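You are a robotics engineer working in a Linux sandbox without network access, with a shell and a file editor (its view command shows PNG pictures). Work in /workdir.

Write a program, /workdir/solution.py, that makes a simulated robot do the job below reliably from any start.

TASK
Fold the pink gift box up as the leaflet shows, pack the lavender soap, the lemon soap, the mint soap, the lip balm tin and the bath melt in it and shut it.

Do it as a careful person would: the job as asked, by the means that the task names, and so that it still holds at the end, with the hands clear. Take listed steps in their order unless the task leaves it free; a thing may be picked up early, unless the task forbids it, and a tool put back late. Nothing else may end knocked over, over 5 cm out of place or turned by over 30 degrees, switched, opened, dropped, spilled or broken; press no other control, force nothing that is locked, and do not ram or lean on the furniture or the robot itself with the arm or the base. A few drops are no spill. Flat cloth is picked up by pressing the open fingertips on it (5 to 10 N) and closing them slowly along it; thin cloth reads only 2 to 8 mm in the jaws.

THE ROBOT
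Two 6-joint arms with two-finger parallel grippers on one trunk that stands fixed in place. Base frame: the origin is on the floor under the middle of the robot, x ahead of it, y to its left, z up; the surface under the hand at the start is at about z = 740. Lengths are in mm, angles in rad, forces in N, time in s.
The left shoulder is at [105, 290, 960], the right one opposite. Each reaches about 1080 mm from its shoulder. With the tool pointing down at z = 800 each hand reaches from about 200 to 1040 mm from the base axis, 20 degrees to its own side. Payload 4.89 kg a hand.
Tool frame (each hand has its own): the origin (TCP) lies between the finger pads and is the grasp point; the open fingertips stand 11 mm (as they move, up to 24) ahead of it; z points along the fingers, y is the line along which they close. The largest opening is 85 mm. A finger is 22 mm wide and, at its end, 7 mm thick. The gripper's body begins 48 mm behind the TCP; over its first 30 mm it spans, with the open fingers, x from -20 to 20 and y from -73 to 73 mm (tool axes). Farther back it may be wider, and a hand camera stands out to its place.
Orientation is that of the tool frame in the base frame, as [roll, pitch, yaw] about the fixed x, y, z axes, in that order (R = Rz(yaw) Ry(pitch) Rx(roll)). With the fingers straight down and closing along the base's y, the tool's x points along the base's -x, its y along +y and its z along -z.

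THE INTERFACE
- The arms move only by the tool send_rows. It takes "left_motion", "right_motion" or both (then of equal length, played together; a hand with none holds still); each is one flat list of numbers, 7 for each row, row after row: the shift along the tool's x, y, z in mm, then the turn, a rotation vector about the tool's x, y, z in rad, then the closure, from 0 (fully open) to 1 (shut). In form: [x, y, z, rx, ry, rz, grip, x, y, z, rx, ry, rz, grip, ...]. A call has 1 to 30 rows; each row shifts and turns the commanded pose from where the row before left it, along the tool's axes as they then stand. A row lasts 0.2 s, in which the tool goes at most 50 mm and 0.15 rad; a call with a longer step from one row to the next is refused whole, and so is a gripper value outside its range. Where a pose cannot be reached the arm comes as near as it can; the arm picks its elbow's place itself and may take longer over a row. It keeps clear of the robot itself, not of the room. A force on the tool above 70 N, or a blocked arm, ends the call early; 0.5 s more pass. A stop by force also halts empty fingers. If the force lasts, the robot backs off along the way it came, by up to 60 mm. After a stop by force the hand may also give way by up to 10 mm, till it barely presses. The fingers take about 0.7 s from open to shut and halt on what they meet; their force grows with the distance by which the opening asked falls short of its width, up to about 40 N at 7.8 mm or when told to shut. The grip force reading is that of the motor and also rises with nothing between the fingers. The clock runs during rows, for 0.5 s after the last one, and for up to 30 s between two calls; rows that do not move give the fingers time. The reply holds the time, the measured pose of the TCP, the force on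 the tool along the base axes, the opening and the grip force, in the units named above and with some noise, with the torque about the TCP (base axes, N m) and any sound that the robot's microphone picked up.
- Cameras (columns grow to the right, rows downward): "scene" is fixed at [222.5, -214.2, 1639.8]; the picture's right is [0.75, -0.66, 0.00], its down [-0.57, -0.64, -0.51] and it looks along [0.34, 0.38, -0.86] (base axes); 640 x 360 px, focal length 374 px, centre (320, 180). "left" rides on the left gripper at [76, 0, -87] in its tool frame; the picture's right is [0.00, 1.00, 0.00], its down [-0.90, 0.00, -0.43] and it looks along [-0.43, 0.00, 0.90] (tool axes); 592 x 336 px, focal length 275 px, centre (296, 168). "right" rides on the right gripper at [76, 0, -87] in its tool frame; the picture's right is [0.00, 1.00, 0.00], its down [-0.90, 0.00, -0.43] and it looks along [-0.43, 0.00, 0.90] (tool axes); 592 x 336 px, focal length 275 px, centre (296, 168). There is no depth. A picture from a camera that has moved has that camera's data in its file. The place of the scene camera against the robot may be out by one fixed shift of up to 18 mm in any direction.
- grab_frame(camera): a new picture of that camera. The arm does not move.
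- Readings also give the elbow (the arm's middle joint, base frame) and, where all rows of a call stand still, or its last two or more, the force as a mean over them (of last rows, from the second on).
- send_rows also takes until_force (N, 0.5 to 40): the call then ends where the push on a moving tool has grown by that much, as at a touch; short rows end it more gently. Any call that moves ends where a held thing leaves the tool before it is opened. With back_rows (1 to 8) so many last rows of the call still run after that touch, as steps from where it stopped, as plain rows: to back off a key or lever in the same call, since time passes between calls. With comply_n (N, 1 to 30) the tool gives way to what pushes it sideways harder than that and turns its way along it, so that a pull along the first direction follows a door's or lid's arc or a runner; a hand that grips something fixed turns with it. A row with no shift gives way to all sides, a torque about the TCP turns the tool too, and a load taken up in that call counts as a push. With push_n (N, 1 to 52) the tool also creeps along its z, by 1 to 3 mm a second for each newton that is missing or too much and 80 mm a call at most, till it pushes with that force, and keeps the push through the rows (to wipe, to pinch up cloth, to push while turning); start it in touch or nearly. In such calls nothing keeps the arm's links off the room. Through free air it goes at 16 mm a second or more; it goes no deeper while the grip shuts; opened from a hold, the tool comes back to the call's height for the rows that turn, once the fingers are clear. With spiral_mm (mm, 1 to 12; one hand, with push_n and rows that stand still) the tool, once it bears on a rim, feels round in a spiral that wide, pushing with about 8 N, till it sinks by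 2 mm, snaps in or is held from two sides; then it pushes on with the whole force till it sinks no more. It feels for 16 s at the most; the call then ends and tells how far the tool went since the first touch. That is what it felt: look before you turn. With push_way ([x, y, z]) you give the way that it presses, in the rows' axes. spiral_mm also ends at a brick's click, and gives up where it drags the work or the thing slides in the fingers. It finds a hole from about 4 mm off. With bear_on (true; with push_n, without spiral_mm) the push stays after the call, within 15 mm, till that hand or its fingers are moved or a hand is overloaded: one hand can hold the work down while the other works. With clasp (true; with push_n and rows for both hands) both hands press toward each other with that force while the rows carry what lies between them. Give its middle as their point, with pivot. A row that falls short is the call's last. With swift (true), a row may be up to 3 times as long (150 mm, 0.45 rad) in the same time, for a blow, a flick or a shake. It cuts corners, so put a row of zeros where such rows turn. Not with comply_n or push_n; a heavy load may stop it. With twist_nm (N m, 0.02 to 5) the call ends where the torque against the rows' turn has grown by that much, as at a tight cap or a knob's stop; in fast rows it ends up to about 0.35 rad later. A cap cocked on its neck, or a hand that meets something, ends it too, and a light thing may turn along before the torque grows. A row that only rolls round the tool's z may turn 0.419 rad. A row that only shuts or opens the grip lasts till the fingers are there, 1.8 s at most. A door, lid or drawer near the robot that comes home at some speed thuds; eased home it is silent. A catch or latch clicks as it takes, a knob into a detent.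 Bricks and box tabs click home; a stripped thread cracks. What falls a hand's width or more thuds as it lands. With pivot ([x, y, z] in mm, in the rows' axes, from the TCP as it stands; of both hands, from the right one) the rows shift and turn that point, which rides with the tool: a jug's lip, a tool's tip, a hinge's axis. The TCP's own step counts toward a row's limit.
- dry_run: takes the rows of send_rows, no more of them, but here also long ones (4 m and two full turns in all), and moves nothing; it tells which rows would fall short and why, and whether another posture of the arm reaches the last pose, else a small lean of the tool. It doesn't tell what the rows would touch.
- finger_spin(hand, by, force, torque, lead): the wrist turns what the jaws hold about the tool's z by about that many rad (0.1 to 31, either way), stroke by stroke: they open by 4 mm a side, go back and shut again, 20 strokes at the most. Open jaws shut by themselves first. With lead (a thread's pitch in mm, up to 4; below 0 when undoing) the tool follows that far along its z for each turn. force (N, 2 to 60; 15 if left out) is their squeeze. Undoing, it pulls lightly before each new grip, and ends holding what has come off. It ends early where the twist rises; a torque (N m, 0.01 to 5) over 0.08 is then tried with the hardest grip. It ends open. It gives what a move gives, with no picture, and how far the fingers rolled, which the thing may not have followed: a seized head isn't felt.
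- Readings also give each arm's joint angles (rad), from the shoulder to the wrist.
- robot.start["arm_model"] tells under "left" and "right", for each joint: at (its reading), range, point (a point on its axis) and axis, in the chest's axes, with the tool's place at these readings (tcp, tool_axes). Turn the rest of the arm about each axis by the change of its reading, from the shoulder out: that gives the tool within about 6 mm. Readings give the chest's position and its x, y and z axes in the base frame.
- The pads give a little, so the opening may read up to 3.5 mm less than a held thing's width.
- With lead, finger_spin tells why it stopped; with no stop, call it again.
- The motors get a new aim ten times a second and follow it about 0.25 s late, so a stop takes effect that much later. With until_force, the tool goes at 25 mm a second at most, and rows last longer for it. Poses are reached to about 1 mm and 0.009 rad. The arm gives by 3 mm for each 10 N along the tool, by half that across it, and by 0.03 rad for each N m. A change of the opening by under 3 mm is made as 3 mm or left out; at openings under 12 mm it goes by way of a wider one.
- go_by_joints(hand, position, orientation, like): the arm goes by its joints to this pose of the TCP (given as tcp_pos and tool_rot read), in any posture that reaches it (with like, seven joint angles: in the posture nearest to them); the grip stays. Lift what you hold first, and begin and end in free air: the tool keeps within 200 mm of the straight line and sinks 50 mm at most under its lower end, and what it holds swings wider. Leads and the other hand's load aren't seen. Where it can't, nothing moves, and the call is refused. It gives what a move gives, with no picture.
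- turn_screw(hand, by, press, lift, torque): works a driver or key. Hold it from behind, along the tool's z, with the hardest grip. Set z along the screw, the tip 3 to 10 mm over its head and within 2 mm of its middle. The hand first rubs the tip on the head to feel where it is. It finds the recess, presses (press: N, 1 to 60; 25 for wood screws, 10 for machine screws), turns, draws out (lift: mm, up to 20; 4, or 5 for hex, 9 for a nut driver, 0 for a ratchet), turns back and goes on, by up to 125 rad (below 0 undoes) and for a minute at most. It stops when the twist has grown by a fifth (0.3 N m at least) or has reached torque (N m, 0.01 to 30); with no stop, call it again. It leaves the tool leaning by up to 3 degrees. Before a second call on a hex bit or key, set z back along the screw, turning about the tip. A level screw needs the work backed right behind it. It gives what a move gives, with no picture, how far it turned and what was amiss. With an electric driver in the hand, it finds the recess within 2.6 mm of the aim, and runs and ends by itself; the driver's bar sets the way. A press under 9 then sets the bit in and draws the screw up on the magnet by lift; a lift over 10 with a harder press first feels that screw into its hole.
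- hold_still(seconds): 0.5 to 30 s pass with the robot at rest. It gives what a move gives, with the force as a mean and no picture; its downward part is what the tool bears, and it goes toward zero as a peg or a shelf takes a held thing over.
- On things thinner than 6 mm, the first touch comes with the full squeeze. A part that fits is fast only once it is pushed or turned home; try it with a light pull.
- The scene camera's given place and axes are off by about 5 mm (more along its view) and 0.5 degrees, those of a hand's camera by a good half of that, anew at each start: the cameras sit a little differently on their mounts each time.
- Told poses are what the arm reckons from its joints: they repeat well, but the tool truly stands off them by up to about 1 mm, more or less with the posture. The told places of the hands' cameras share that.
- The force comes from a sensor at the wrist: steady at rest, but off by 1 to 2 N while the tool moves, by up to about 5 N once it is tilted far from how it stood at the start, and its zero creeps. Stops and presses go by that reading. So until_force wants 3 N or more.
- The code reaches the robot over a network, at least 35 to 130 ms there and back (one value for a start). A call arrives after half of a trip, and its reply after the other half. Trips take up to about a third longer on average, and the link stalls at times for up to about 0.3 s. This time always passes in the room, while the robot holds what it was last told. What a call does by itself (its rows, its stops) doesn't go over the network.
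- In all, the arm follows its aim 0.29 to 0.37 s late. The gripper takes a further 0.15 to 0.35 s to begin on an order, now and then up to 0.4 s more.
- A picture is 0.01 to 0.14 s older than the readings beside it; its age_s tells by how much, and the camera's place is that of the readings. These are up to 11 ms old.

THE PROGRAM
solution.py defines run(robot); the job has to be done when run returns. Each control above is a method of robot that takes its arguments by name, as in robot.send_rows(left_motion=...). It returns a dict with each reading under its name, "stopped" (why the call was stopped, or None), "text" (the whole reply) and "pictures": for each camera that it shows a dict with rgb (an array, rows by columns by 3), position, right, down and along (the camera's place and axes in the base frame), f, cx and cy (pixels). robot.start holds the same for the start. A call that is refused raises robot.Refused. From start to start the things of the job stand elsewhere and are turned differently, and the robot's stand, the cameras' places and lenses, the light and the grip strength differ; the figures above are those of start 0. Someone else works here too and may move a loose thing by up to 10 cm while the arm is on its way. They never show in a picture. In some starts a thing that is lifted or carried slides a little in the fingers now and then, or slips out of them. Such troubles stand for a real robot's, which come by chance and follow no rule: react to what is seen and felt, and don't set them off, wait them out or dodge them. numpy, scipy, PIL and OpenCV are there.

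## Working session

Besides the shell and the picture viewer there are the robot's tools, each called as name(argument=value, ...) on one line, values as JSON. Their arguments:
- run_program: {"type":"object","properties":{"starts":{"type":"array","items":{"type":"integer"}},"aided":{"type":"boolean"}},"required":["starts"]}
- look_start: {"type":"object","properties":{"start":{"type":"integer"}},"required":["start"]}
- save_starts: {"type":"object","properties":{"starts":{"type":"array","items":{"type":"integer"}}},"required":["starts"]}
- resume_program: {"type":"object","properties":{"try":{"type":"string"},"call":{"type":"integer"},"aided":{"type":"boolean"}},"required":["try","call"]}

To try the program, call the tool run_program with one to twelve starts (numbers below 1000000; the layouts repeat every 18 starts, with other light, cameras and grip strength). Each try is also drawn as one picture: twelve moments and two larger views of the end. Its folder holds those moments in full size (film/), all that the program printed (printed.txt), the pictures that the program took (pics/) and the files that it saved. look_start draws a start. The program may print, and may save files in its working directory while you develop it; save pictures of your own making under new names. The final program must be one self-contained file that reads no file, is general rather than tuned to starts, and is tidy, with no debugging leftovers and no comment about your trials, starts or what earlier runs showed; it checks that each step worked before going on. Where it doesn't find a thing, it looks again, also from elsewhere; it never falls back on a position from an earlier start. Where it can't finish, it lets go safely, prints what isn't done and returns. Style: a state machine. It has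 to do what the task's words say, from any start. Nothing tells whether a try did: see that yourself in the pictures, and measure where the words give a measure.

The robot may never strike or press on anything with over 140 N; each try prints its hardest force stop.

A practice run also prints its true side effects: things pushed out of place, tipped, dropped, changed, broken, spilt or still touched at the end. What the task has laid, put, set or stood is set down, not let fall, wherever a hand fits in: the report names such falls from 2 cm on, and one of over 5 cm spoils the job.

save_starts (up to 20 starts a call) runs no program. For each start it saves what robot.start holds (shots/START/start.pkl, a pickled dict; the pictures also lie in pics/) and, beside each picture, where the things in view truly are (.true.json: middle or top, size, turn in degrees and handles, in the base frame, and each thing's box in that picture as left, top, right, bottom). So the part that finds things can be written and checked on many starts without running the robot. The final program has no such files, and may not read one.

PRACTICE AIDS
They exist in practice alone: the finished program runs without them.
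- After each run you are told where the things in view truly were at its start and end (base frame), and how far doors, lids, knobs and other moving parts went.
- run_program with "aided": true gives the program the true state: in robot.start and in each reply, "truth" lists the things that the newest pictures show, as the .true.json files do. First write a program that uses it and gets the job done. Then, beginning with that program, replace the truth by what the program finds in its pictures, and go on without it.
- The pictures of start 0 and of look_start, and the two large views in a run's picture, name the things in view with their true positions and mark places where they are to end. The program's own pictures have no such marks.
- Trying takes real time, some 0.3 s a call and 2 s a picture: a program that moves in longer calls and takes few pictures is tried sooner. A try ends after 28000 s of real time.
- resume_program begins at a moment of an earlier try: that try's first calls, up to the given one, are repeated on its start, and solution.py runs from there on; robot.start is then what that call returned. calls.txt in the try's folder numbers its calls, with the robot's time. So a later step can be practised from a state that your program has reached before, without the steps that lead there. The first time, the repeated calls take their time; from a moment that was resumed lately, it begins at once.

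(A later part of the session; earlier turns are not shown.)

View /workdir/v/a.png

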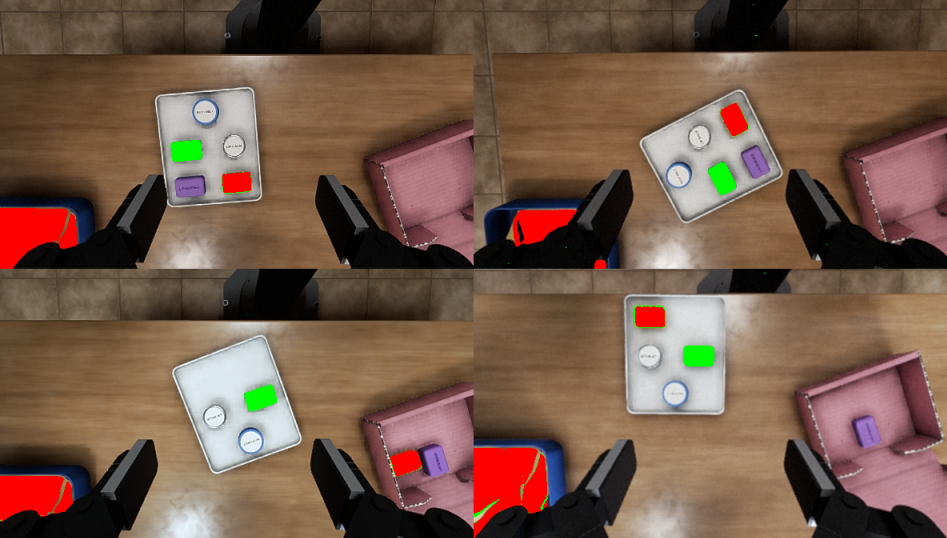

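```bash
cd /workdir && ls && wc -l src/*.py dev.py && cat src/a_model.py
```

```text
build.sh
cfg.py
dev.py
dry.jsonl
dry.py
dry2.py
dry3.py
drymap.py
e1.py
e10.py
e2.py
e3.py
e4.py
e5.py
e6.py
e7.py
e8.py
e9.py
ed.py
fake.py
lay.py
lib0.py
lib1.py
lib2.py
mkresume.py
mont.py
pics
poses.pkl
rec.py
res.pkl
rooms
round.pkl
runs
shots
solution.py
src
src_031
src_035
st.py
start0
t1.py
t10.py
t11.py
t12.py
t13.py
t2.py
t3.py
t4.py
t5.py
t6.py
t7.py
t8.py
t8s.py
t9.py
v
vis.py
  161 src/a_model.py
  279 src/b_sight.py
  171 src/c_move.py
  756 src/d_job.py
  107 dev.py
 1474 total
"""Fold the pink gift box as its leaflet shows, pack five things in it and shut it.

Lengths are in mm and angles in degrees; heights count from the table top.  The box's own
frame has its origin under the middle of the base, u to its right and v toward its lid.
"""
import re
from collections import Counter, namedtuple
from contextlib import suppress
from enum import Enum

import cv2
import numpy as np
from scipy.spatial.transform import Rotation

TABLE_Z = 740.0
HANDS = ('left', 'right')
OTHER = {'left': 'right', 'right': 'left'}
SIGN = {'left': -1, 'right': 1, 'front': -1, 'back': 1}


class Setback(Exception):
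    """A step did not work out."""


def require(condition, what_is_wrong):
    if not condition:
        raise Setback(what_is_wrong)


# ---------------------------------------------------------------- geometry

def vec(*values):
    return np.array(values, float)


UP = vec(0, 0, 1)


def sin(angle):
    return np.sin(np.radians(angle))


def cos(angle):
    return np.cos(np.radians(angle))


def heading(angle):
    """The level unit vector at this angle."""
    return vec(cos(angle), sin(angle), 0)


def rotation(axis, angle):
    return Rotation.from_rotvec(np.radians(angle) * np.asarray(axis, float)).as_matrix()


class Frame:
    """A frame that lies on the table."""

    def __init__(self, x=0.0, y=0.0, yaw=0.0):
        self.origin, self.yaw, self.axes = vec(x, y, 0), yaw, rotation(UP, yaw)

    def outward(self, points):
        return self.origin + np.asarray(points, float) @ self.axes.T

    def inward(self, points):
        return (np.asarray(points, float) - self.origin) @ self.axes


# ---------------------------------------------------------------- the box and its contents

CARD = 3.0
HALF_WIDTH, HALF_DEPTH, WALL = 91.5, 76.5, 48.2
EAR_CREASE, WING_CREASE, FLAP_CREASE = 73.2, 87.0, 267.4
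WALL_TOP, LID_LENGTH, WING_DEPTH, FLAP_DEPTH = 6.7, 142.9, 39.0, 39.6

# A panel runs from its crease in the direction `way`; its outline starts and ends at the crease.
Panel = namedtuple('Panel', 'parent crease way outline cut')


def mirrored(*half):
    return list(half) + [(-u, v) for u, v in reversed(half)]


def blank_panels():
    """The panels of the flat blank, each after the one that it hangs on."""
    panels = {
        'front wall': Panel('base', (0, -76.5), 270, mirrored((91.5, -75), (91.5, -124.7)), False),
        'wall top': Panel('front wall', (0, -124.7), 270, mirrored((91.5, -123.2), (91.5, -131.4)), False),
        'inner wall': Panel('wall top', (0, -131.4), 270, mirrored(
            (89, -129.9), (87, -178), (65, -178), (64, -181.5), (33, -181.5), (32, -178)), True),
        'back wall': Panel('base', (0, 76.5), 90, mirrored((91.5, 75), (91.5, 124.5)), False),
        'lid': Panel('back wall', (0, 124.5), 90, mirrored((88, 123), (88, 267.4)), False),
        'flap': Panel('lid', (0, 267.4), 90, mirrored((83, 265.9), (81, 280), (69, 307.5)), True),
    }
    side = (90, -73.2), (139.7, -73.2), (139.7, 73.2), (90, 73.2)
    wing = (85.5, 129.5), (95, 131), (103, 136.5), (112, 145.5), (121, 158), (127, 173), (127, 246), (85.5, 261)
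    for hand in HANDS:
        s, way = SIGN[hand], 90 - 90 * SIGN[hand]
        panels[f'{hand} side'] = Panel('base', (s * HALF_WIDTH, 0), way, [(s * u, v) for u, v in side], True)
        panels[f'{hand} wing'] = Panel('lid', (s * WING_CREASE, 0), way, [(s * u, v) for u, v in wing], True)
        for end, tip in (('front', 133.5), ('back', 129.5)):
            t, ear = SIGN[end], ((92, 71.7), (92, tip), (128, tip), (138, tip - 19), (138, 71.7))
            panels[f'{hand} {end} ear'] = Panel(
                f'{hand} side', (0, t * EAR_CREASE), 90 * t, [(s * u, t * v) for u, v in ear], True)
    return {'base': Panel(None, (0, HALF_DEPTH), 270, mirrored((91.5, 76.5), (91.5, -76.5)), False), **panels}


PANELS = blank_panels()

# A place is in the box's frame, and its `spin` is the heading of the hand there.  Filled in this order,
# the places leave room for the fingers between the things, and for the wings and the flap along the walls.
Place = namedtuple('Place', 'middle spin')
SOAP_PLACES = Place((0, 36), 270), Place((48, 21), 360), Place((-48, 21), 360)
ROUND_PLACES = Place((33, -31), 270), Place((-33, -31), 270)
SPARE_PLACE = Place((-33, -19), 270)  # for a soap that has to be taken anew

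Thing = namedtuple('Thing', 'name width length places')
THINGS = (
    Thing('lavender soap', 34, 52, SOAP_PLACES),
    Thing('lemon soap', 34, 52, SOAP_PLACES),
    Thing('mint soap', 34, 52, SOAP_PLACES),
    Thing('lip balm tin', 40, 40, ROUND_PLACES),
    Thing('bath melt', 44, 44, ROUND_PLACES),
)
THING_FOOT, THING_TOP, TRAY_RIM = 4.0, 22.0, 14.0
Sighting = namedtuple('Sighting', 'middle yaw on_edge')
# A grip's `lean` is toward its `spin`, along the faces of the fingers.  One of no width is a push.
Grip = namedtuple('Grip', 'spot spin width lean drawback in_the_way', defaults=(0, 0, None))


def covers(thing, sighting, points):
    """Which of these points of the table the thing lies on."""
    corner = thing.width / 2 if thing.length == thing.width else 3
    beyond = abs(Frame(*sighting.middle, sighting.yaw).inward(points)[..., :2]) - vec(thing.length, thing.width) / 2
    return np.linalg.norm(np.maximum(beyond + corner, 0), axis=-1) < corner


def fold_up(shape):
    """The box's faces and upturned cut edges in its own frame, as (corners, normal, is_face).

    `shape` holds each panel's angle, and 'tipped': 1 where the box rests on its lid, else 0.
    """
    placed, parts = {None: (np.eye(3), np.zeros(3))}, []
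    for name, panel in PANELS.items():
        angle = shape[name] if panel.parent else shape['tipped'] * shape['back wall']
        crease = vec(*panel.crease, CARD / 2)
        turn = rotation(heading(panel.way - 90), angle)
        axes, shift = placed[panel.parent]
        axes, shift = placed[name] = axes @ turn, shift + axes @ (crease - turn @ crease)
        corners = np.array([(u, v, CARD / 2) for u, v in panel.outline]) @ axes.T + shift
        half = axes[:, 2] * CARD / 2
        parts += [(corners + half, half, True), (corners - half, -half, True)]
        if panel.cut and abs(axes[2, 2]) < 0.8:
            for a, b in zip(corners, corners[1:]):
                out = np.cross(b - a, axes[:, 2]) / np.linalg.norm(b - a)
                out *= np.sign(out @ (a - corners.mean(0)))
                if out[2] > 0.5:
                    parts.append((np.array([a + half, b + half, b - half, a - half]), out, False))
    return sorted(parts, key=lambda part: part[0][:, 2].mean())
```

```bash
cd /workdir && cat src/b_sight.py
```

```text
# ---------------------------------------------------------------- seeing

MAP_ORIGIN, MAP_CELL, MAP_SHAPE = vec(150, -600), 3.0, (300, 500)


def blur(image, sigma):
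    return cv2.GaussianBlur(image, (0, 0), sigma)


def grow(mask, radius):
    disc = cv2.getStructuringElement(cv2.MORPH_ELLIPSE, (2 * radius + 1, 2 * radius + 1))
    return cv2.dilate(mask.astype(np.uint8), disc) > 0


def gradient(image):
    """The change from one cell to the next, along rows and along columns."""
    return cv2.Sobel(image, cv2.CV_32F, 0, 1) / 8, cv2.Sobel(image, cv2.CV_32F, 1, 0) / 8


def colours(magenta, warmth):
    """Where a picture has the colour of each of the coloured things."""
    return {'lavender soap': (magenta > 0.35) & (warmth < 0.12), 'lemon soap': (magenta < -0.3) & (warmth > 0.65),
            'mint soap': (magenta < -0.3) & (warmth < 0.65), 'bath melt': warmth < -0.4}


class View:
    """A picture from a hand's camera, with the colour measures that the finders use."""

    def __init__(self, hand, picture, fingers):
        self.hand = hand
        self.origin = np.array(picture['position'], float) - TABLE_Z * UP
        self.axes = np.array([picture[axis] for axis in ('right', 'down', 'along')], float)
        self.focus, self.centre = picture['f'], vec(picture['cx'], picture['cy'])
        rgb = blur(np.asarray(picture['rgb'])[..., :3].astype(np.float32), 0.7)
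        red, green, blue = np.log(rgb + 8).transpose(2, 0, 1)
        value = rgb.max(2)
        self.known = (~grow(value < 0.24 * np.percentile(value, 70), 2)).astype(np.float32)
        for corners in fingers:
            seen = (corners - self.origin) @ self.axes.T
            hull = cv2.convexHull(np.int32(self.centre + self.focus * seen[:, :2] / seen[:, 2:]))
            cv2.fillConvexPoly(self.known, hull, 0)
        self.light, self.warmth = green, red - blue
        magenta = red + blue - 2 * green
        plain = magenta[(self.known > 0) & (magenta > -0.35) & (magenta < 0.2)]
        self.magenta = magenta - (np.median(plain) if plain.size else 0)
        # Glare pales the card, so its edge is set halfway between the colours on either side.
        card, rest = self.level(self.magenta > 0.2, 0.45), self.level(self.magenta < 0.2, 0.0)
        self.pink = np.clip(0.5 + (self.magenta - (card + rest) / 2) / (0.7 * (card - rest)), 0, 1)

    def level(self, mask, usual):
        """The mean magenta of the mask's inside near each pixel."""
        weight = self.known * ~grow(~mask, 2)
        return (blur(weight * np.clip(self.magenta, -0.15, 0.8), 5) + 0.01 * usual) / (blur(weight, 5) + 0.01)


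class Sight:
    """Finds the box and the things.  `state` holds the box's pose and shape, and for each camera
    how it sits on its mount: a shift along and a turn about its three axes."""

    POSE = ('x', 'y', 'yaw')
    MOUNTS = tuple((hand, index) for hand in HANDS for index in range(6))

    def __init__(self):
        self.state = dict.fromkeys((*self.POSE, *PANELS, 'tipped', *self.MOUNTS), 0.0)

    def frame(self):
        return Frame(*(self.state[key] for key in self.POSE))

    def camera(self, view, state=None):
        mount = vec(*((state or self.state)[view.hand, index] for index in range(6)))
        return view.origin + mount[:3] @ view.axes, rotation(mount[3:], 1) @ view.axes

    def project(self, view, points, state=None):
        origin, axes = self.camera(view, state)
        seen = (points - origin) @ axes.T
        return view.centre - 0.5 + view.focus * seen[..., :2] / np.maximum(seen[..., 2:], 20)

    def from_above(self, view, image, height, origin=MAP_ORIGIN, cell=MAP_CELL, shape=MAP_SHAPE):
        """`image` laid on a level plane, rows running along x and columns along y."""
        x, y = np.indices(shape) * cell + origin[:, None, None]
        pixels = self.project(view, np.dstack([x, y, np.full(shape, height)])).astype(np.float32)
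        return cv2.remap(image, pixels[..., 0], pixels[..., 1], cv2.INTER_LINEAR)

    # The box: its model is drawn as a camera would see it and matched with the pink pixels.

    def draw(self, view, state, parts, fine=3):
        frame = Frame(*(state[key] for key in self.POSE))
        eye = frame.inward(self.camera(view, state)[0])
        parts = [part for part in parts if (eye - part[0][0]) @ part[1] > 0]
        pixels = self.project(view, frame.outward(np.vstack([part[0] for part in parts])), state)
        pixels = np.round(((pixels + 0.5) * fine - 0.5) * 16).astype(np.int32)
        canvas = np.zeros(np.array(view.pink.shape) * fine, np.uint8)
        for polygon, part in zip(np.split(pixels, np.cumsum([len(part[0]) for part in parts])), parts):
            cv2.fillPoly(canvas, [polygon], 255 * part[2], shift=4)
        return cv2.resize(canvas, view.pink.shape[::-1], interpolation=cv2.INTER_AREA) / np.float32(255)

    def misfit(self, views, state, sigma):
        parts, thin = fold_up(state), max(1, int(sigma))
        return np.concatenate([
            blur((self.draw(view, state, parts) - view.pink) * view.known, sigma)[::thin, ::thin].ravel()
            for view in views]) * thin * sigma ** 0.5 / 4

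    def refine(self, views, keys, sigmas):
        """Gauss-Newton steps on these parts of the state, one for each blur."""
        def scale(key):
            if key in self.MOUNTS:
                return (1.0, 3.0) if key[1] < 3 else (0.15, 0.3)
            return {'x': (1, 100), 'y': (1, 100), 'yaw': (0.3, 30)}.get(key, (1.0, 8.0))

        steps, spreads = np.array([scale(key) for key in keys], float).T
        start = vec(*(self.state[key] for key in keys))
        for sigma in sigmas:
            now = vec(*(self.state[key] for key in keys))
            misfit = self.misfit(views, self.state, sigma)
            slopes = np.array([
                (self.misfit(views, {**self.state, key: self.state[key] + step}, sigma) - misfit) / step
                for key, step in zip(keys, steps * max(0.5, sigma / 3))], np.float32)
            now -= np.linalg.solve(slopes @ slopes.T + np.diag(spreads ** -2),
                                   slopes @ misfit + (now - start) / spreads ** 2)
            self.state.update(zip(keys, now))

    def choose(self, views, shapes):
        """Take on that one of these partial shapes which fits best."""
        costs = [np.square(self.misfit(views, {**self.state, **shape}, 1.5)).sum() for shape in shapes]
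        self.state.update(shapes[int(np.argmin(costs))])

    def agreement(self, views):
        """How well the model's outline lies on the pink one: 1 at best, 0 by chance."""
        parts, right, count = [part for part in fold_up(self.state) if part[2]], 0, 0
        for view in views:
            inside = self.draw(view, self.state, parts) > 0.5
            band = grow(inside, 6) & grow(~inside, 6) & (view.known > 0)
            right += (inside == (view.pink > 0.5))[band].sum()
            count += band.sum()
        return 2 * right / count - 1 if count > 1500 else 0.0

    def search(self, views, choices=()):
        """Look for the box's ground plan all over the table.  True where it is found."""
        faces = [part[0] for part in fold_up(self.state) if part[2]]
        seen = sum(self.from_above(view, (view.pink - 0.5) * view.known, CARD) for view in views)
        seen = cv2.copyMakeBorder(np.clip(seen, -0.5, 0.5), *[115] * 4, cv2.BORDER_CONSTANT)
        best = -np.inf
        for yaw in range(-225, 135, 4):
            plan = np.zeros((231, 231), np.uint8)
            for face in faces:
                cells = (face @ rotation(UP, yaw).T)[:, 1::-1] / MAP_CELL + 115
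                cv2.fillPoly(plan, [np.round(cells).astype(np.int32)], 1)
            scores = cv2.matchTemplate(seen, 2 * plan.astype(np.float32) - grow(plan, 8), cv2.TM_CCORR)
            if scores.max() > best:
                best = scores.max()
                x, y = MAP_ORIGIN + MAP_CELL * np.array(np.unravel_index(scores.argmax(), scores.shape))
                self.state.update(x=x, y=y, yaw=yaw)
        return self.track(views, choices)

    def track(self, views, choices=()):
        """Fit the box's pose, and its shape among each of `choices`.  True where it fits."""
        loose = [key for key in PANELS if any(key in shapes[0] for shapes in choices)]
        self.refine(views, self.POSE, (8, 5, 3, 2))
        for shapes in choices:
            self.choose(views, shapes)
        self.refine(views, (*self.POSE, *loose), (3, 2, 1, 1))
        return self.agreement(views) > 0.45

    def calibrate(self, views):
        """Fit the cameras' mounts to views of the box from several sides."""
        self.refine(views, self.POSE + self.MOUNTS, (5, 3, 2, 1, 1, 1))
        return self.agreement(views) > 0.7

    def room(self, views):
        """A map of the distance from anything on the table that is not pink."""
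        edges = np.zeros(MAP_SHAPE, bool)
        for view in views:
            sharp = (np.hypot(*gradient(view.warmth)) > 0.055) & ~grow((view.pink > 0.5) | (view.known == 0), 4)
            _, labels, stats, _ = cv2.connectedComponentsWithStats(sharp.astype(np.uint8))
            sharp &= (stats[:, cv2.CC_STAT_AREA] > 60)[labels]
            edges |= self.from_above(view, sharp.astype(np.float32), 8.0) > 0.5
        edges[:int((325 - MAP_ORIGIN[0]) / MAP_CELL)] = False  # the table's own front edge
        return cv2.distanceTransform((~edges).astype(np.uint8), cv2.DIST_L2, 5) * MAP_CELL

    # The things.

    def find(self, view, thing, near, radius):
        """A Sighting of the thing within `radius` of `near`, or None."""
        origin, shape = vec(*near[:2]) - radius - 40, (int(2 * radius) + 80,) * 2

        def above(image):
            return self.from_above(view, image, THING_TOP, origin, 1.0, shape)

        found = self.find_round(view, thing, above, origin) if thing.length == thing.width else None
        found = found or self.find_coloured(view, thing, above, origin)
        return found if found and np.abs(found.middle - near[:2]).max() < radius else None

    def find_coloured(self, view, thing, above, origin):
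        """A patch of the thing's colour that has the size of one of its faces."""
        colour = colours(above(view.magenta), above(view.warmth)).get(thing.name, False) & (above(view.known) > 0.5)
        colour = cv2.morphologyEx(colour.astype(np.uint8), cv2.MORPH_OPEN, np.ones((5, 5)))
        eye, yaws = self.camera(view)[0], np.arange(0, 180, 1.0)
        along, across = np.array([cos(yaws), sin(yaws)]), np.array([-sin(yaws), cos(yaws)])
        # On edge the face is nearer to the camera and seems larger.
        faces = np.array([(thing.length, thing.width), (1.1 * thing.length, 22), (1.2 * thing.width, 24)])
        best, found = 0.45, None
        for contour in cv2.findContours(colour, cv2.RETR_EXTERNAL, cv2.CHAIN_APPROX_NONE)[0]:
            blob = contour[:, 0, ::-1] + origin
            if len(blob) < 80:
                continue
            # The blob takes in the side that faces the camera; the top face is what remains
            # when the blob's corners are shifted by as much as the foot seems to be.
            middle = (blob.max(0) + blob.min(0)) / 2
            foot = (eye[:2] - middle) * (THING_TOP - THING_FOOT - 3) / (eye[2] - THING_FOOT)
            length, width = (np.ptp(blob @ axis, axis=0) - abs(foot @ axis) for axis in (along, across))
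            i = int(np.argmin(np.where(length >= width, length * width, np.inf)))
            errors = abs((length[i], width[i]) / faces - 1).sum(1) + (0, 0.15, 0.15)
            if errors.min() < best:
                axes = np.array([along[:, i], across[:, i]])
                spans = blob @ axes.T
                best = errors.min()
                found = Sighting((spans.max(0) + spans.min(0)) / 2 @ axes - foot / 2, yaws[i], errors.argmin() > 0)
        return found

    @staticmethod
    def find_round(view, thing, above, origin):
        """A white label with a darker rim all round, which is blue on the bath melt; or the tin's bare foot."""
        dx, dy = (change * (above(view.known) > 0.99) for change in gradient(above(view.light)))
        x, y = np.indices((51, 51), np.float32) - 25

        def ring(radius):
            weights = np.exp(-0.5 * (np.hypot(x, y) - radius) ** 2)
            return weights / weights.sum()

        def edge(angle, nearest, farthest, sense):
            """For each middle, how surely the picture has such an edge on this spoke, between these radii."""
            c, s = np.float32((cos(angle), sin(angle)))
            spoke = (abs(y * c - x * s) < 0.7) & (x * c + y * s > nearest) & (x * c + y * s < farthest)
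            sureness = np.clip((sense(dx * c + dy * s) - abs(dy * c - dx * s)) / 0.05, 0, 1)
            return cv2.dilate(sureness, spoke.astype(np.uint8), borderValue=0)

        grey = abs(cv2.filter2D(above(view.magenta), -1, ring(11))) < 0.2
        bluer = cv2.filter2D(above(view.warmth), -1, ring(11) - ring(20.5)) > 0.1
        is_melt, label = thing.name == 'bath melt', 0.425 * thing.width
        flat, tilted = (label - 1.2, label + 1.2, np.negative, 0.75), (label - 4, label + 2.5, np.negative, 0.85)
        upside_down = (thing.width / 2 - 2, thing.width / 2 + 1.2, np.abs, 0.8)
        for *circle, enough in (flat, tilted) if is_melt else (flat, tilted, upside_down):
            score = (grey & (bluer == is_melt)) * np.mean([edge(angle, *circle) for angle in range(0, 360, 15)], 0)
            if score.max() > enough:
                peak = (score > 0.95 * score.max()) & grow(score == score.max(), 4)
                return Sighting(origin + np.argwhere(peak).mean(0), 0, False)
        return None

    def grips(self, view, thing, found):
        """The ways to take the thing or to push it over, each with its drawback."""
        def above(image):
            return self.from_above(view, image, TRAY_RIM, found.middle - 70, 1.0, (141, 141))

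        x, y = np.indices((141, 141)) - 70
        ground = np.dstack([found.middle[0] + x, found.middle[1] + y, 0 * x])
        u, v, _ = abs(self.frame().inward(ground)).transpose(2, 0, 1)
        walls = abs(np.maximum(u - HALF_WIDTH, v - HALF_DEPTH + 2)) < 3
        sightings = {other: self.find(view, other, found.middle, 75) for other in THINGS if other is not thing}
        neighbours = {other: covers(other, seen, ground) for other, seen in sightings.items() if seen}
        clutter = (np.any(list(colours(above(view.magenta), above(view.warmth)).values()), 0)
                   + np.minimum(np.hypot(*gradient(blur(above(view.light), 1))) / 0.08, 1) ** 2)

        def rated(spin, width, drawback):
            lane, beside = abs(x * cos(spin) + y * sin(spin)) < 12, abs(y * cos(spin) - x * sin(spin)) - width / 2
            on_walls = walls[lane & (beside < (26 if width else 44))].mean()
            drawback += 4 * (on_walls > 0) + 10 * on_walls
            if not width:
                return Grip(found.middle, spin, width, drawback=drawback)
            drawback += np.average(clutter, weights=np.clip(23 - beside, 0, 8) * lane * (beside > 5))
            under = {other: mask[lane & (abs(beside - 9) < 4)].mean() for other, mask in neighbours.items()}
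            in_the_way = max(under, key=under.get) if any(under.values()) else None
            drawback += bool(in_the_way) + 3 * sum(under.values())
            return Grip(found.middle, spin, width, drawback=drawback, in_the_way=in_the_way)

        push = rated(found.yaw, 0, 0 if found.on_edge else 3.5)
        if thing.length == thing.width and not found.on_edge:
            return [push] + [rated(spin, thing.width, 0) for spin in range(0, 180, 10)]
        return [push, rated(found.yaw, thing.width, 3 * found.on_edge),
                rated(found.yaw + 90, thing.length, 0.35 + 1.5 * found.on_edge)]
```

```bash
cd /workdir && cat src/c_move.py && cat dev.py && cat build.sh && cat t8.py t8s.py t12.py rec.py
```

```text
# ---------------------------------------------------------------- moving

FULL_OPENING, ROW_TIME, ROWS_A_CALL = 85.0, 0.2, 30
STIFFNESS = vec(4, 4, 3)  # newtons for each mm that a hand gives way
LEAST_SPIN = {'left': -8, 'right': 48}  # each wrist is kept within one turn from this heading
POINTING_DOWN = np.diag([1.0, -1.0, -1.0])
UPRIGHT = (0, 0)
# Points of the tool: the end of the shut fingers, and its edges away from and toward the camera.
TIP, TOE, HEEL = vec(0, 0, 24), vec(-11, 0, 24), vec(11, 0, 24)

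Aim = namedtuple('Aim', 'position axes opening')


def attitude(spin, lean):
    """The tool's axes: its camera side heads for `spin`, its wrist leans by the level vector `lean`."""
    return rotation((-lean[1], lean[0], 0), 1) @ rotation(UP, spin) @ POINTING_DOWN


def spin_and_lean(axes):
    back = -axes[:, 2]
    level = np.hypot(*back[:2])
    lean = back[:2] / max(level, 1e-9) * np.degrees(np.arctan2(level, back[2]))
    x = (attitude(0, lean) @ POINTING_DOWN).T @ axes[:, 0]
    return np.degrees(np.arctan2(x[1], x[0])), lean


def turn_between(start, end):
    """The rotation vector from one aim to another, in radians about the tool's axes."""
    return Rotation.from_matrix(start.axes.T @ end.axes).as_rotvec()


def part_way(start, end, share):
    return Aim(start.position + share * (end.position - start.position),
               start.axes @ Rotation.from_rotvec(share * turn_between(start, end)).as_matrix(), end.opening)


class Way:
    """A path for one hand, told by where a point of its tool goes in a frame."""

    def __init__(self, arms, hand, frame, point):
        self.arms, self.hand, self.frame, self.point = arms, hand, frame, vec(*point)
        self.aims = [arms.aim[hand]]

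    def end(self):
        return self.frame.inward(self.aims[-1].position + self.aims[-1].axes @ self.point)

    def to(self, goal=None, spin=None, lean=None, opening=None, step=45):
        """Go straight there, by at most `step` a row.  What is left out stays as it is."""
        start, (start_spin, start_lean) = self.end(), spin_and_lean(self.frame.axes.T @ self.aims[-1].axes)
        least = LEAST_SPIN[self.hand] - self.frame.yaw
        start_spin = (start_spin - least) % 360 + least
        shift = np.zeros(3) if goal is None else vec(*goal) - start
        twist = 0 if spin is None else (spin - least) % 360 + least - start_spin
        tilt = np.zeros(2) if lean is None else vec(*lean[:2]) - start_lean
        opening = self.aims[-1].opening if opening is None else opening
        length, turn = np.linalg.norm(shift), np.radians(abs(twist) + np.linalg.norm(tilt))
        count = int(np.ceil(max(1, length / step, turn / 0.14, (length + turn * np.linalg.norm(self.point)) / 48)))
        for share in np.arange(1, count + 1) / count:
            axes = self.frame.axes @ attitude(start_spin + share * twist, start_lean + share * tilt)
            self.aims.append(Aim(self.frame.outward(start + share * shift) - axes @ self.point, axes, opening))
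        return self

    def through(self, goals, step=45):
        for goal in goals:
            self.to(goal, step=step)
        return self

    def up_to(self, height):
        u, v, z = self.end()
        return self.to((u, v, max(z, height)))

    def wait(self, seconds=ROW_TIME):
        self.aims += self.aims[-1:] * round(seconds / ROW_TIME)
        return self

    def grip(self, opening):
        return self.to(opening=opening).wait(0.6)

    def go(self, **options):
        return self.arms.play(self, **options)


class Arms:
    """Plays ways on the robot.  `aim` is where each hand is meant to be, `sent` where the robot
    takes it to be commanded; the two part when a call is stopped."""

    def __init__(self, robot):
        self.robot, self.reading, self.clicks = robot, robot.start, 0
        self.shoulder = {hand: vec(*robot.start['arm_model'][hand]['point'][0][:2]) for hand in HANDS}
        self.aim = {hand: Aim(*self.pose(hand), min(self.width(hand), FULL_OPENING)) for hand in HANDS}
        self.sent = dict(self.aim)

    def pose(self, hand):
        return (vec(*self.reading[f'{hand}_tcp_pos']) - TABLE_Z * UP,
                Rotation.from_euler('xyz', self.reading[f'{hand}_tool_rot']).as_matrix())

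    def force(self, hand):
        return vec(*self.reading[f'{hand}_ft_force'])

    def width(self, hand):
        return self.reading[f'{hand}_width']

    def measured(self, hand):
        return Aim(*self.pose(hand), self.aim[hand].opening)

    def accept_pose(self, hand):
        self.aim[hand] = self.sent[hand] = self.measured(hand)

    def has_followed(self, hand, slack):
        """Whether the hand is where it was sent, but for what it gives way under load."""
        give = np.linalg.norm(self.force(hand)) / STIFFNESS.min()
        return np.linalg.norm(self.pose(hand)[0] - self.sent[hand].position) < slack + give

    def reach_left(self, hand, points):
        """By how much these places of the wrist are within the arm's reach and clear of both shoulders."""
        distances = {side: np.linalg.norm(points[:, :2] - self.shoulder[side], axis=1) for side in HANDS}
        return min(905 - distances[hand].max(), min(map(min, distances.values())) - 285)

    def rows(self, hand, aims):
        numbers = []
        for aim in aims:
            last, self.sent[hand] = self.sent[hand], aim
            numbers += [*last.axes.T @ (aim.position - last.position), *turn_between(last, aim),
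                        np.clip(1 - aim.opening / FULL_OPENING, 0, 1)]
        return [float(number) for number in numbers]

    def can_follow(self, way):
        sent = dict(self.sent)
        motion = self.rows(way.hand, way.aims[:0:-3][::-1])
        self.sent = sent
        return 'fall short' not in self.robot.dry_run(**{f'{way.hand}_motion': motion})['text']

    def play(self, *ways, carrying=False, slack=10, **options):
        """Move the hands along their ways together.  True where they ended early, at a touch."""
        count = max(len(way.aims) for way in ways)
        pending = {way.hand: (way.aims + way.aims[-1:] * count)[1:count] for way in ways}
        self.aim.update({hand: aims[-1] for hand, aims in pending.items()})
        while any(pending.values()):
            motions = {f'{hand}_motion': self.rows(hand, aims[:ROWS_A_CALL]) for hand, aims in pending.items()}
            self.reading = self.robot.send_rows(**motions, **options)
            self.clicks += self.reading['text'].count('click')
            stop = self.reading['stopped']
            if not stop:
                require(all(self.has_followed(hand, slack) for hand in pending), 'an arm could not reach')
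                pending = {hand: aims[ROWS_A_CALL:] for hand, aims in pending.items()}
            elif 'left the tool' in stop and not carrying:
                pending = self.resumed(pending, int(re.search(r'row (\d+)', stop)[1]))
            else:
                require('changed by as much' in stop, stop.split(';')[0])
                for way in ways:
                    self.accept_pose(way.hand)
                return True
        return False

    def resumed(self, pending, row):
        """What remains after a stop in this row, led into from where both hands now stand."""
        count, remaining = len(next(iter(pending.values()))), {}
        for hand in HANDS:
            aims = pending.get(hand, [self.aim[hand]] * count)[min(row, count) - 1:]
            self.sent[hand] = self.measured(hand)
            remaining[hand] = [part_way(self.sent[hand], aims[0], share) for share in (0.25, 0.5, 0.75)] + aims
        return remaining

    def view(self, hand):
        position, axes = self.pose(hand)
        finger = np.array([(x, self.width(hand) / 2 + y, z) for x in (-13, 13)
                           for y, z in ((-2, 13), (10, 13), (-2, -30), (22, -30))])
        fingers = [position + (finger * (1, side, 1)) @ axes.T for side in (-1, 1)]
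        return View(hand, self.robot.grab_frame(camera=hand)['pictures'][hand], fingers)




# ======== development hooks
import builtins, os, pickle, sys, time, traceback
STOP_AT, OVERRIDE, BEGIN, DROPS = None, False, None, 0
DROPPED={}
def print(*a):
    with open('log.txt','a') as f: builtins.print(*a,file=f)
def _f(v,n=1): return '('+' '.join('%.*f'%(n,x) for x in v)+')'
NAMES={'flap':'lid flap','left wing':'left lid wing','right wing':'right lid wing'}
def true_state(truth):
    T={t['name'].replace('pink gift box ',''):t for t in truth}
    if 'pink gift box' not in T: return None,T
    b=T['pink gift box']; S={k:T[NAMES.get(k,k)]['now'] for k in PANELS if NAMES.get(k,k) in T}
    S['tipped']=float(b['tilt']>12)
    L={'back wall':(0,76.5),'lid':(0,124.5),'lid flap':(0,267.4),'left lid wing':(-87,195.9),'right lid wing':(87,195.9)} if S['tipped'] else {'back wall':(0,76.5),'front wall':(0,-76.5),'left side':(-91.5,0),'right side':(91.5,0)}
    if not S['tipped'] and abs(S.get('back wall',9))<1: L.update({'lid flap':(0,267.4),'left lid wing':(-87,195.9),'right lid wing':(87,195.9)})
    P=[(complex(*l),complex(*T[k]['pivot'][:2])) for k,l in L.items() if k in T]
    if not S['tipped']: P.append((0j,complex(*b['centre'][:2])))
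    if S['tipped'] and len(P)<3: return None,T
    if len(P)>2:
        l,w=np.array(P).T; r=((w-w.mean())*np.conj(l-l.mean())).sum(); r/=abs(r); o=w.mean()-r*l.mean()
        S.update(x=o.real,y=o.imag,yaw=float(np.degrees(np.angle(r))))
    else: S.update(x=b['centre'][0],y=b['centre'][1],yaw=b['yaw'])
    return S,T
def short(k): return ''.join(w[0] for w in k.split())+('d' if k=='lid' else '')
class Proxy:
    def __init__(s,r): s.r=r; s.start=r.start; s.Refused=r.Refused; s.n=0; s.truth=r.start.get('truth',[]); s.seen={}; s.t=0; s.last=r.start
    def call(s,f,**k):
        r=f(**k); s.n+=1; s.truth=r.get('truth',s.truth); s.t=r.get('time_s',s.t); return r
    def dry_run(s,**k):
        r=s.call(s.r.dry_run,**k)
        if 'every row' not in r['text']: print('  DRY',r['text'][:150])
        return r
    def grab_frame(s,**k): return s.call(s.r.grab_frame,**k)
    def send_rows(s,**k):
        f=sys._getframe(1); drop=False
        while f.f_back and not isinstance(f.f_locals.get('self'),Job): f=f.f_back
        if DROPS and f.f_code.co_name=='put':
            name=JOB.in_hand[0].name; rng=np.random.default_rng(int(s.t*100))
            if DROPPED.get(name,0)<1 and rng.random()<DROPS:
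                DROPPED[name]=1; drop=True; rows=np.array(k['right_motion']).reshape(-1,7); i=rng.integers(1,max(2,len(rows)-1)) if rng.random()<.5 else rng.integers(1,4)
                rows[i:,6]-=16/85; k['right_motion']=[float(x) for x in rows[:i+3].ravel()]
        r=s.call(s.r.send_rows,**k)
        S,T=true_state(s.truth); fr=Frame(S['x'],S['y'],S['yaw']) if S else JOB.sight.frame(); o=[]
        for h in HANDS:
            if h+'_motion' in k:
                p=vec(*r[h+'_tcp_pos'])-TABLE_Z*UP+Rotation.from_euler('xyz',r[h+'_tool_rot']).as_matrix()@TIP
                o+=[h[0],_f(fr.inward(p)),'F'+_f(vec(*r[h+'_ft_force'])@fr.axes,0),'w%.0f/%.0f'%(r[h+'_width'],r[h+'_finger_force'])]
        for key,v in (S or {}).items():
            if abs(v-s.seen.get(key,0))>(.9 if key in('x','y','yaw','tipped') else 2.5): s.seen[key]=v; o.append('%s=%.0f'%(short(key) if key!='yaw' else 'yaw',v))
        o+=[l[:110] for l in r['text'].split('\n') if l.startswith(('heard','stopped')) or 'short' in l or 'reach' in l]
        print('#%d %.0fs %s'%(s.n,s.t,f.f_code.co_name),*o)
        if drop: JOB.arms.reading=r; raise Setback('DEV DROP of '+name)
        return r
RECORDS=[]
def record(kind,views,**k):
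    RECORDS.append(dict(kind=kind,calls=[(v.call,v.hand) for v in views],truth=PROXY.truth,**k)); pickle.dump(RECORDS,open('records.pkl','wb'))
_view=Arms.view
def _v(s,hand):
    v=_view(s,hand); v.call=PROXY.n; return v
Arms.view=_v
def compare(tag,s,views,ok,before,choices,t0):
    record(tag,views,before=before,after=dict(s.state),choices=choices)
    S,T=true_state(PROXY.truth); a=s.agreement(views); head='  %s #%d ok=%d a=%.2f cpu %.1f'%(tag.upper(),PROXY.n,ok,a,time.process_time()-t0)
    if not S: print(head,_f([s.state[k] for k in Sight.POSE]),*['%s=%.0f'%(short(k),s.state[k]) for c in choices for k in c[0]]); return ok
    e=Frame(S['x'],S['y'],S['yaw']).inward((s.state['x'],s.state['y'],0)); dy=(s.state['yaw']-S['yaw']+180)%360-180
    bad=[k for k in S if k not in Sight.POSE and abs(S[k]-s.state[k])>(5 if k!='tipped' else .5)]
    over=OVERRIDE and tag=='track' and (not ok or np.hypot(*e[:2])>(3.5 if s.state['left',0] else 12) or abs(dy)>1.5 or any(k=='tipped' or abs(S[k]-s.state[k])>14 for k in bad))
    print(head,'err',_f([e[0],e[1],dy]),*['%s=%.0f/%.0f'%(short(k),s.state[k],S[k]) for k in bad],'OVERRIDE' if over else '')
    if over: s.state.update(S); return True
    return ok or (OVERRIDE and tag=='calibrate')
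_track,_cal,_find,_room=Sight.track,Sight.calibrate,Sight.find,Sight.room
def _t(s,views,choices=()):
    b=dict(s.state); t0=time.process_time(); return compare('track',s,views,_track(s,views,choices),b,choices,t0)
def _c(s,views):
    b=dict(s.state); t0=time.process_time(); r=compare('calibrate',s,views,_cal(s,views),b,(),t0); print('  mounts',_f([s.state[k] for k in Sight.MOUNTS],2)); return r
def _fi(s,view,thing,near,radius):
    r=_find(s,view,thing,near,radius); t=true_state(PROXY.truth)[1].get(thing.name)
    record('find',[view],before=dict(s.state),thing=thing.name,near=near,radius=radius)
    there=t is not None and np.abs(vec(*t['centre'][:2])-near[:2]).max()<radius
    e=None if r is None or t is None else vec(*(r[:2]-t['centre'][:2]),(r[2]-t['yaw']+90)%180-90 if thing.length>thing.width else 0)
    over=OVERRIDE and t is not None and ((there and (r is None or np.abs(e).max()>(6 if radius<50 else 25))) or (not there and r is not None))
    if r is not None or there or radius>20: print('  FIND #%d %s r%d'%(PROXY.n,thing.name,radius),None if r is None else _f(r) if e is None else 'err'+_f(e),'' if t is None or (not t.get('tilt') and t['centre'][2]<755) else 'TILT %s z%.0f'%(t.get('tilt'),t['centre'][2]-740),'OVERRIDE' if over else '')
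    if over: return vec(*t['centre'][:2],t['yaw']) if there else None
    return r
def _r(s,views):
    r=_room(s,views); np.save('room.npy',r.astype(np.float16)); return r
Sight.track,Sight.calibrate,Sight.find,Sight.room=_t,_c,_fi,_r
class Stop(Exception): pass
def wrap(state):
    f=getattr(Job,state.name.lower())
    def g(s):
        print('== %s after #%d'%(state.name,PROXY.n))
        pickle.dump(dict(state=state.name,n=PROXY.n,shape=dict(s.shape),room=s.room,first_hand=s.first_hand,packed={t.name for t in s.packed},choices=s.choices),open('job_%03d.pkl'%PROXY.n,'wb'))
        if state.name==STOP_AT: raise Stop
        return f(s)
    setattr(Job,state.name.lower(),g)
for _s in list(State)[:-1]: wrap(_s)
def run(robot):
    global PROXY,JOB
    PROXY=Proxy(robot); JOB=Job(PROXY)
    if BEGIN:
        JOB.state=State[BEGIN['state']]; JOB.shape.update(BEGIN['shape']); JOB.first_hand=BEGIN['first_hand']; JOB.packed={t for t in THINGS if t.name in BEGIN['packed']}; JOB.choices=BEGIN['choices']; JOB.room=np.full(MAP_SHAPE,99.); PROXY.n=BEGIN['n']
    try: JOB.run()
    except Stop: pass
    except Exception: print(traceback.format_exc()); builtins.print(traceback.format_exc().split('\n')[-2][:150])
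#!/bin/bash
# build.sh [extra files]: final source (+ dev hooks) -> solution.py
cat src/a_model.py src/b_sight.py src/c_move.py src/d_job.py "$@" > solution.py
from t6 import *
from multiprocessing import Pool
def one(a):
    run,c,st,T,near,rad,target=a; res=[]
    v=load(run,*c); S=Sight(); S.state.update(st); near=v.origin[:2] if near is None else near[:2]; R=max(rad,75)
    for th in THINGS:
        r=S.find(v,th,vec(*near),R); t=T.get(th.name)
        there=t is not None and np.abs(vec(*t['centre'][:2])-near[:2]).max()<R-3
        if there:
            p=S.project(v,np.array([vec(*t['centre'][:2],22)+25*heading(a) for a in range(0,360,30)])).astype(int)
            there=bool((p>=0).all() and (p<(592,336)).all() and v.known[p[:,1],p[:,0]].mean()>.9)
        if r is not None or there:
            e='NONE' if r is None else 'FALSE' if t is None else np.round(r.middle-t['centre'][:2],1)
            g=''
            if r is not None and rad==40 and th.name==target:
                b=min(S.grips(v,th,r),key=lambda g:g.drawback)
                if b.width!=th.width or b.in_the_way or b.drawback>.6: g='GRIP w%d %.1f %s'%(b.width,b.drawback,b.in_the_way and b.in_the_way.name[:4])
            res.append((run[5:],c[0],th.name[:4],rad,int(there),t and t.get('tilt'),'EDGE' if r and r.on_edge else '',g,e))
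    return res
def samples():
    for run in sorted(glob.glob('runs/0[3-9]*_start*')):
        if run[5:8] not in sys.argv[1:] or not os.path.exists(run+'/records.pkl'): continue
        seen=set()
        for r in records(run):
            if r['kind']=='find' and r['calls'][0] not in seen:
                seen.add(r['calls'][0]); yield run,r['calls'][0],r['before'],{t['name']:t for t in r['truth']},r['near'],r['radius'],r['thing']
if __name__=='__main__':
    cv2.setNumThreads(1); L=list(samples())
    with Pool(os.cpu_count()) as P: res=sum(P.map(one,L,8),[])
    pickle.dump(res,open('res.pkl','wb')); print(len(L),len(res))
import pickle,numpy as np,collections
res=pickle.load(open('res.pkl','rb'))
C=collections.OrderedDict()
for run,c,th,rad,there,tilt,edge,g,e in res:
    bad=e if isinstance(e,str) else 'FAR' if np.abs(e).max()>15 else 'off' if np.abs(e).max()>6 and there else ''
    if there and (tilt or 0)%180>60 and (tilt or 0)%180<120 and not edge and not bad: bad='noedge'
    if edge and not 60<(tilt or 0)%180<120 and (there or bad): bad+='falseedge'
    if bad or g: C.setdefault((run,th,tilt,bad,g),[]).append('%d/%d'%(c,rad))
for k,v in C.items(): print(*k,len(v),*v[:3])
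from rec import *
ims=[]
for a in sys.argv[1:]:
    run,c,n=a.split(','); run=glob.glob('runs/'+run.replace('/','_start'))[0]; c=int(c)
    r=[r for r in records(run) if r['kind']=='find' and r['calls'][0][0]==c][0]
    v=load(run,c,'right'); S=Sight(); S.state.update(r['before']); th=[t for t in THINGS if t.name.startswith(n)][0]
    f=S.find(v,th,vec(*r['near'][:2]),max(75,r['radius'])); im=v.rgb.copy()
    if f: cv2.circle(im,tuple(int(x) for x in S.project(v,vec(*f.middle,22))),5,(255,0,0),2)
    cv2.putText(im,a,(3,14),0,.5,(255,255,0),1); ims.append(im)
save(ims,3,scale=.75)
import json,pickle,time,sys,glob,os
for f in 'a_model b_sight c_move d_job'.split(): exec(compile(open(f'src/{f}.py').read(),f'src/{f}.py','exec'))
_d=open('dev.py').read(); exec(_d[_d.index('def _f('):_d.index('class Proxy')])
def mkview(hand,j,w=85):
    C=np.array([j['right'],j['down'],j['along']]); Ct=np.array([[0,1,0],[-.902,0,-.431],[-.431,0,.902]]); axes=C.T@Ct; position=np.array(j['position'])-TABLE_Z*UP-axes@(76,0,-87)
    finger=np.array([(x,w/2+y,z) for x in(-13,13) for y,z in((-2,13),(10,13),(-2,-30),(22,-30))])
    return View(hand,j,[position+(finger*(1,s,1))@axes.T for s in(-1,1)])
def load(run,call,hand):
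    calls=[int(l.split()[0]) for l in open(f'{run}/calls.txt') if 'grab_frame' in l]; files=[f for f in sorted(glob.glob(f'{run}/pics/*.png'),key=lambda f:int(os.path.basename(f).split('_')[0])) if '/000_' not in f]
    f=files[calls.index(call)-len(calls)]; assert hand in f,(f,hand)
    j=json.load(open(f[:-3]+'json')); j['rgb']=cv2.imread(f)[...,::-1]
    v=mkview(hand,j); v.rgb=j['rgb']; return v
import functools
@functools.cache
def records(run): return pickle.load(open(f'{run}/records.pkl','rb'))
def overlay(S,v,state=None):
    st=state or S.state; m=(S.draw(v,st,fold_up(st))>.5).astype(np.uint8); im=v.rgb.copy()
    im[(m>0)&(cv2.erode(m,np.ones((3,3)))==0)]=(0,255,0); return im
def save(ims,cols,name='v/a.png',scale=1):
    ims=list(ims); ims+=[ims[0]*0]*(-len(ims)%cols); M=np.vstack([np.hstack(ims[i:i+cols]) for i in range(0,len(ims),cols)])
    if scale!=1: M=cv2.resize(M,None,fx=scale,fy=scale,interpolation=cv2.INTER_AREA if scale<1 else cv2.INTER_CUBIC)
    cv2.imwrite(name,M[...,::-1])
```

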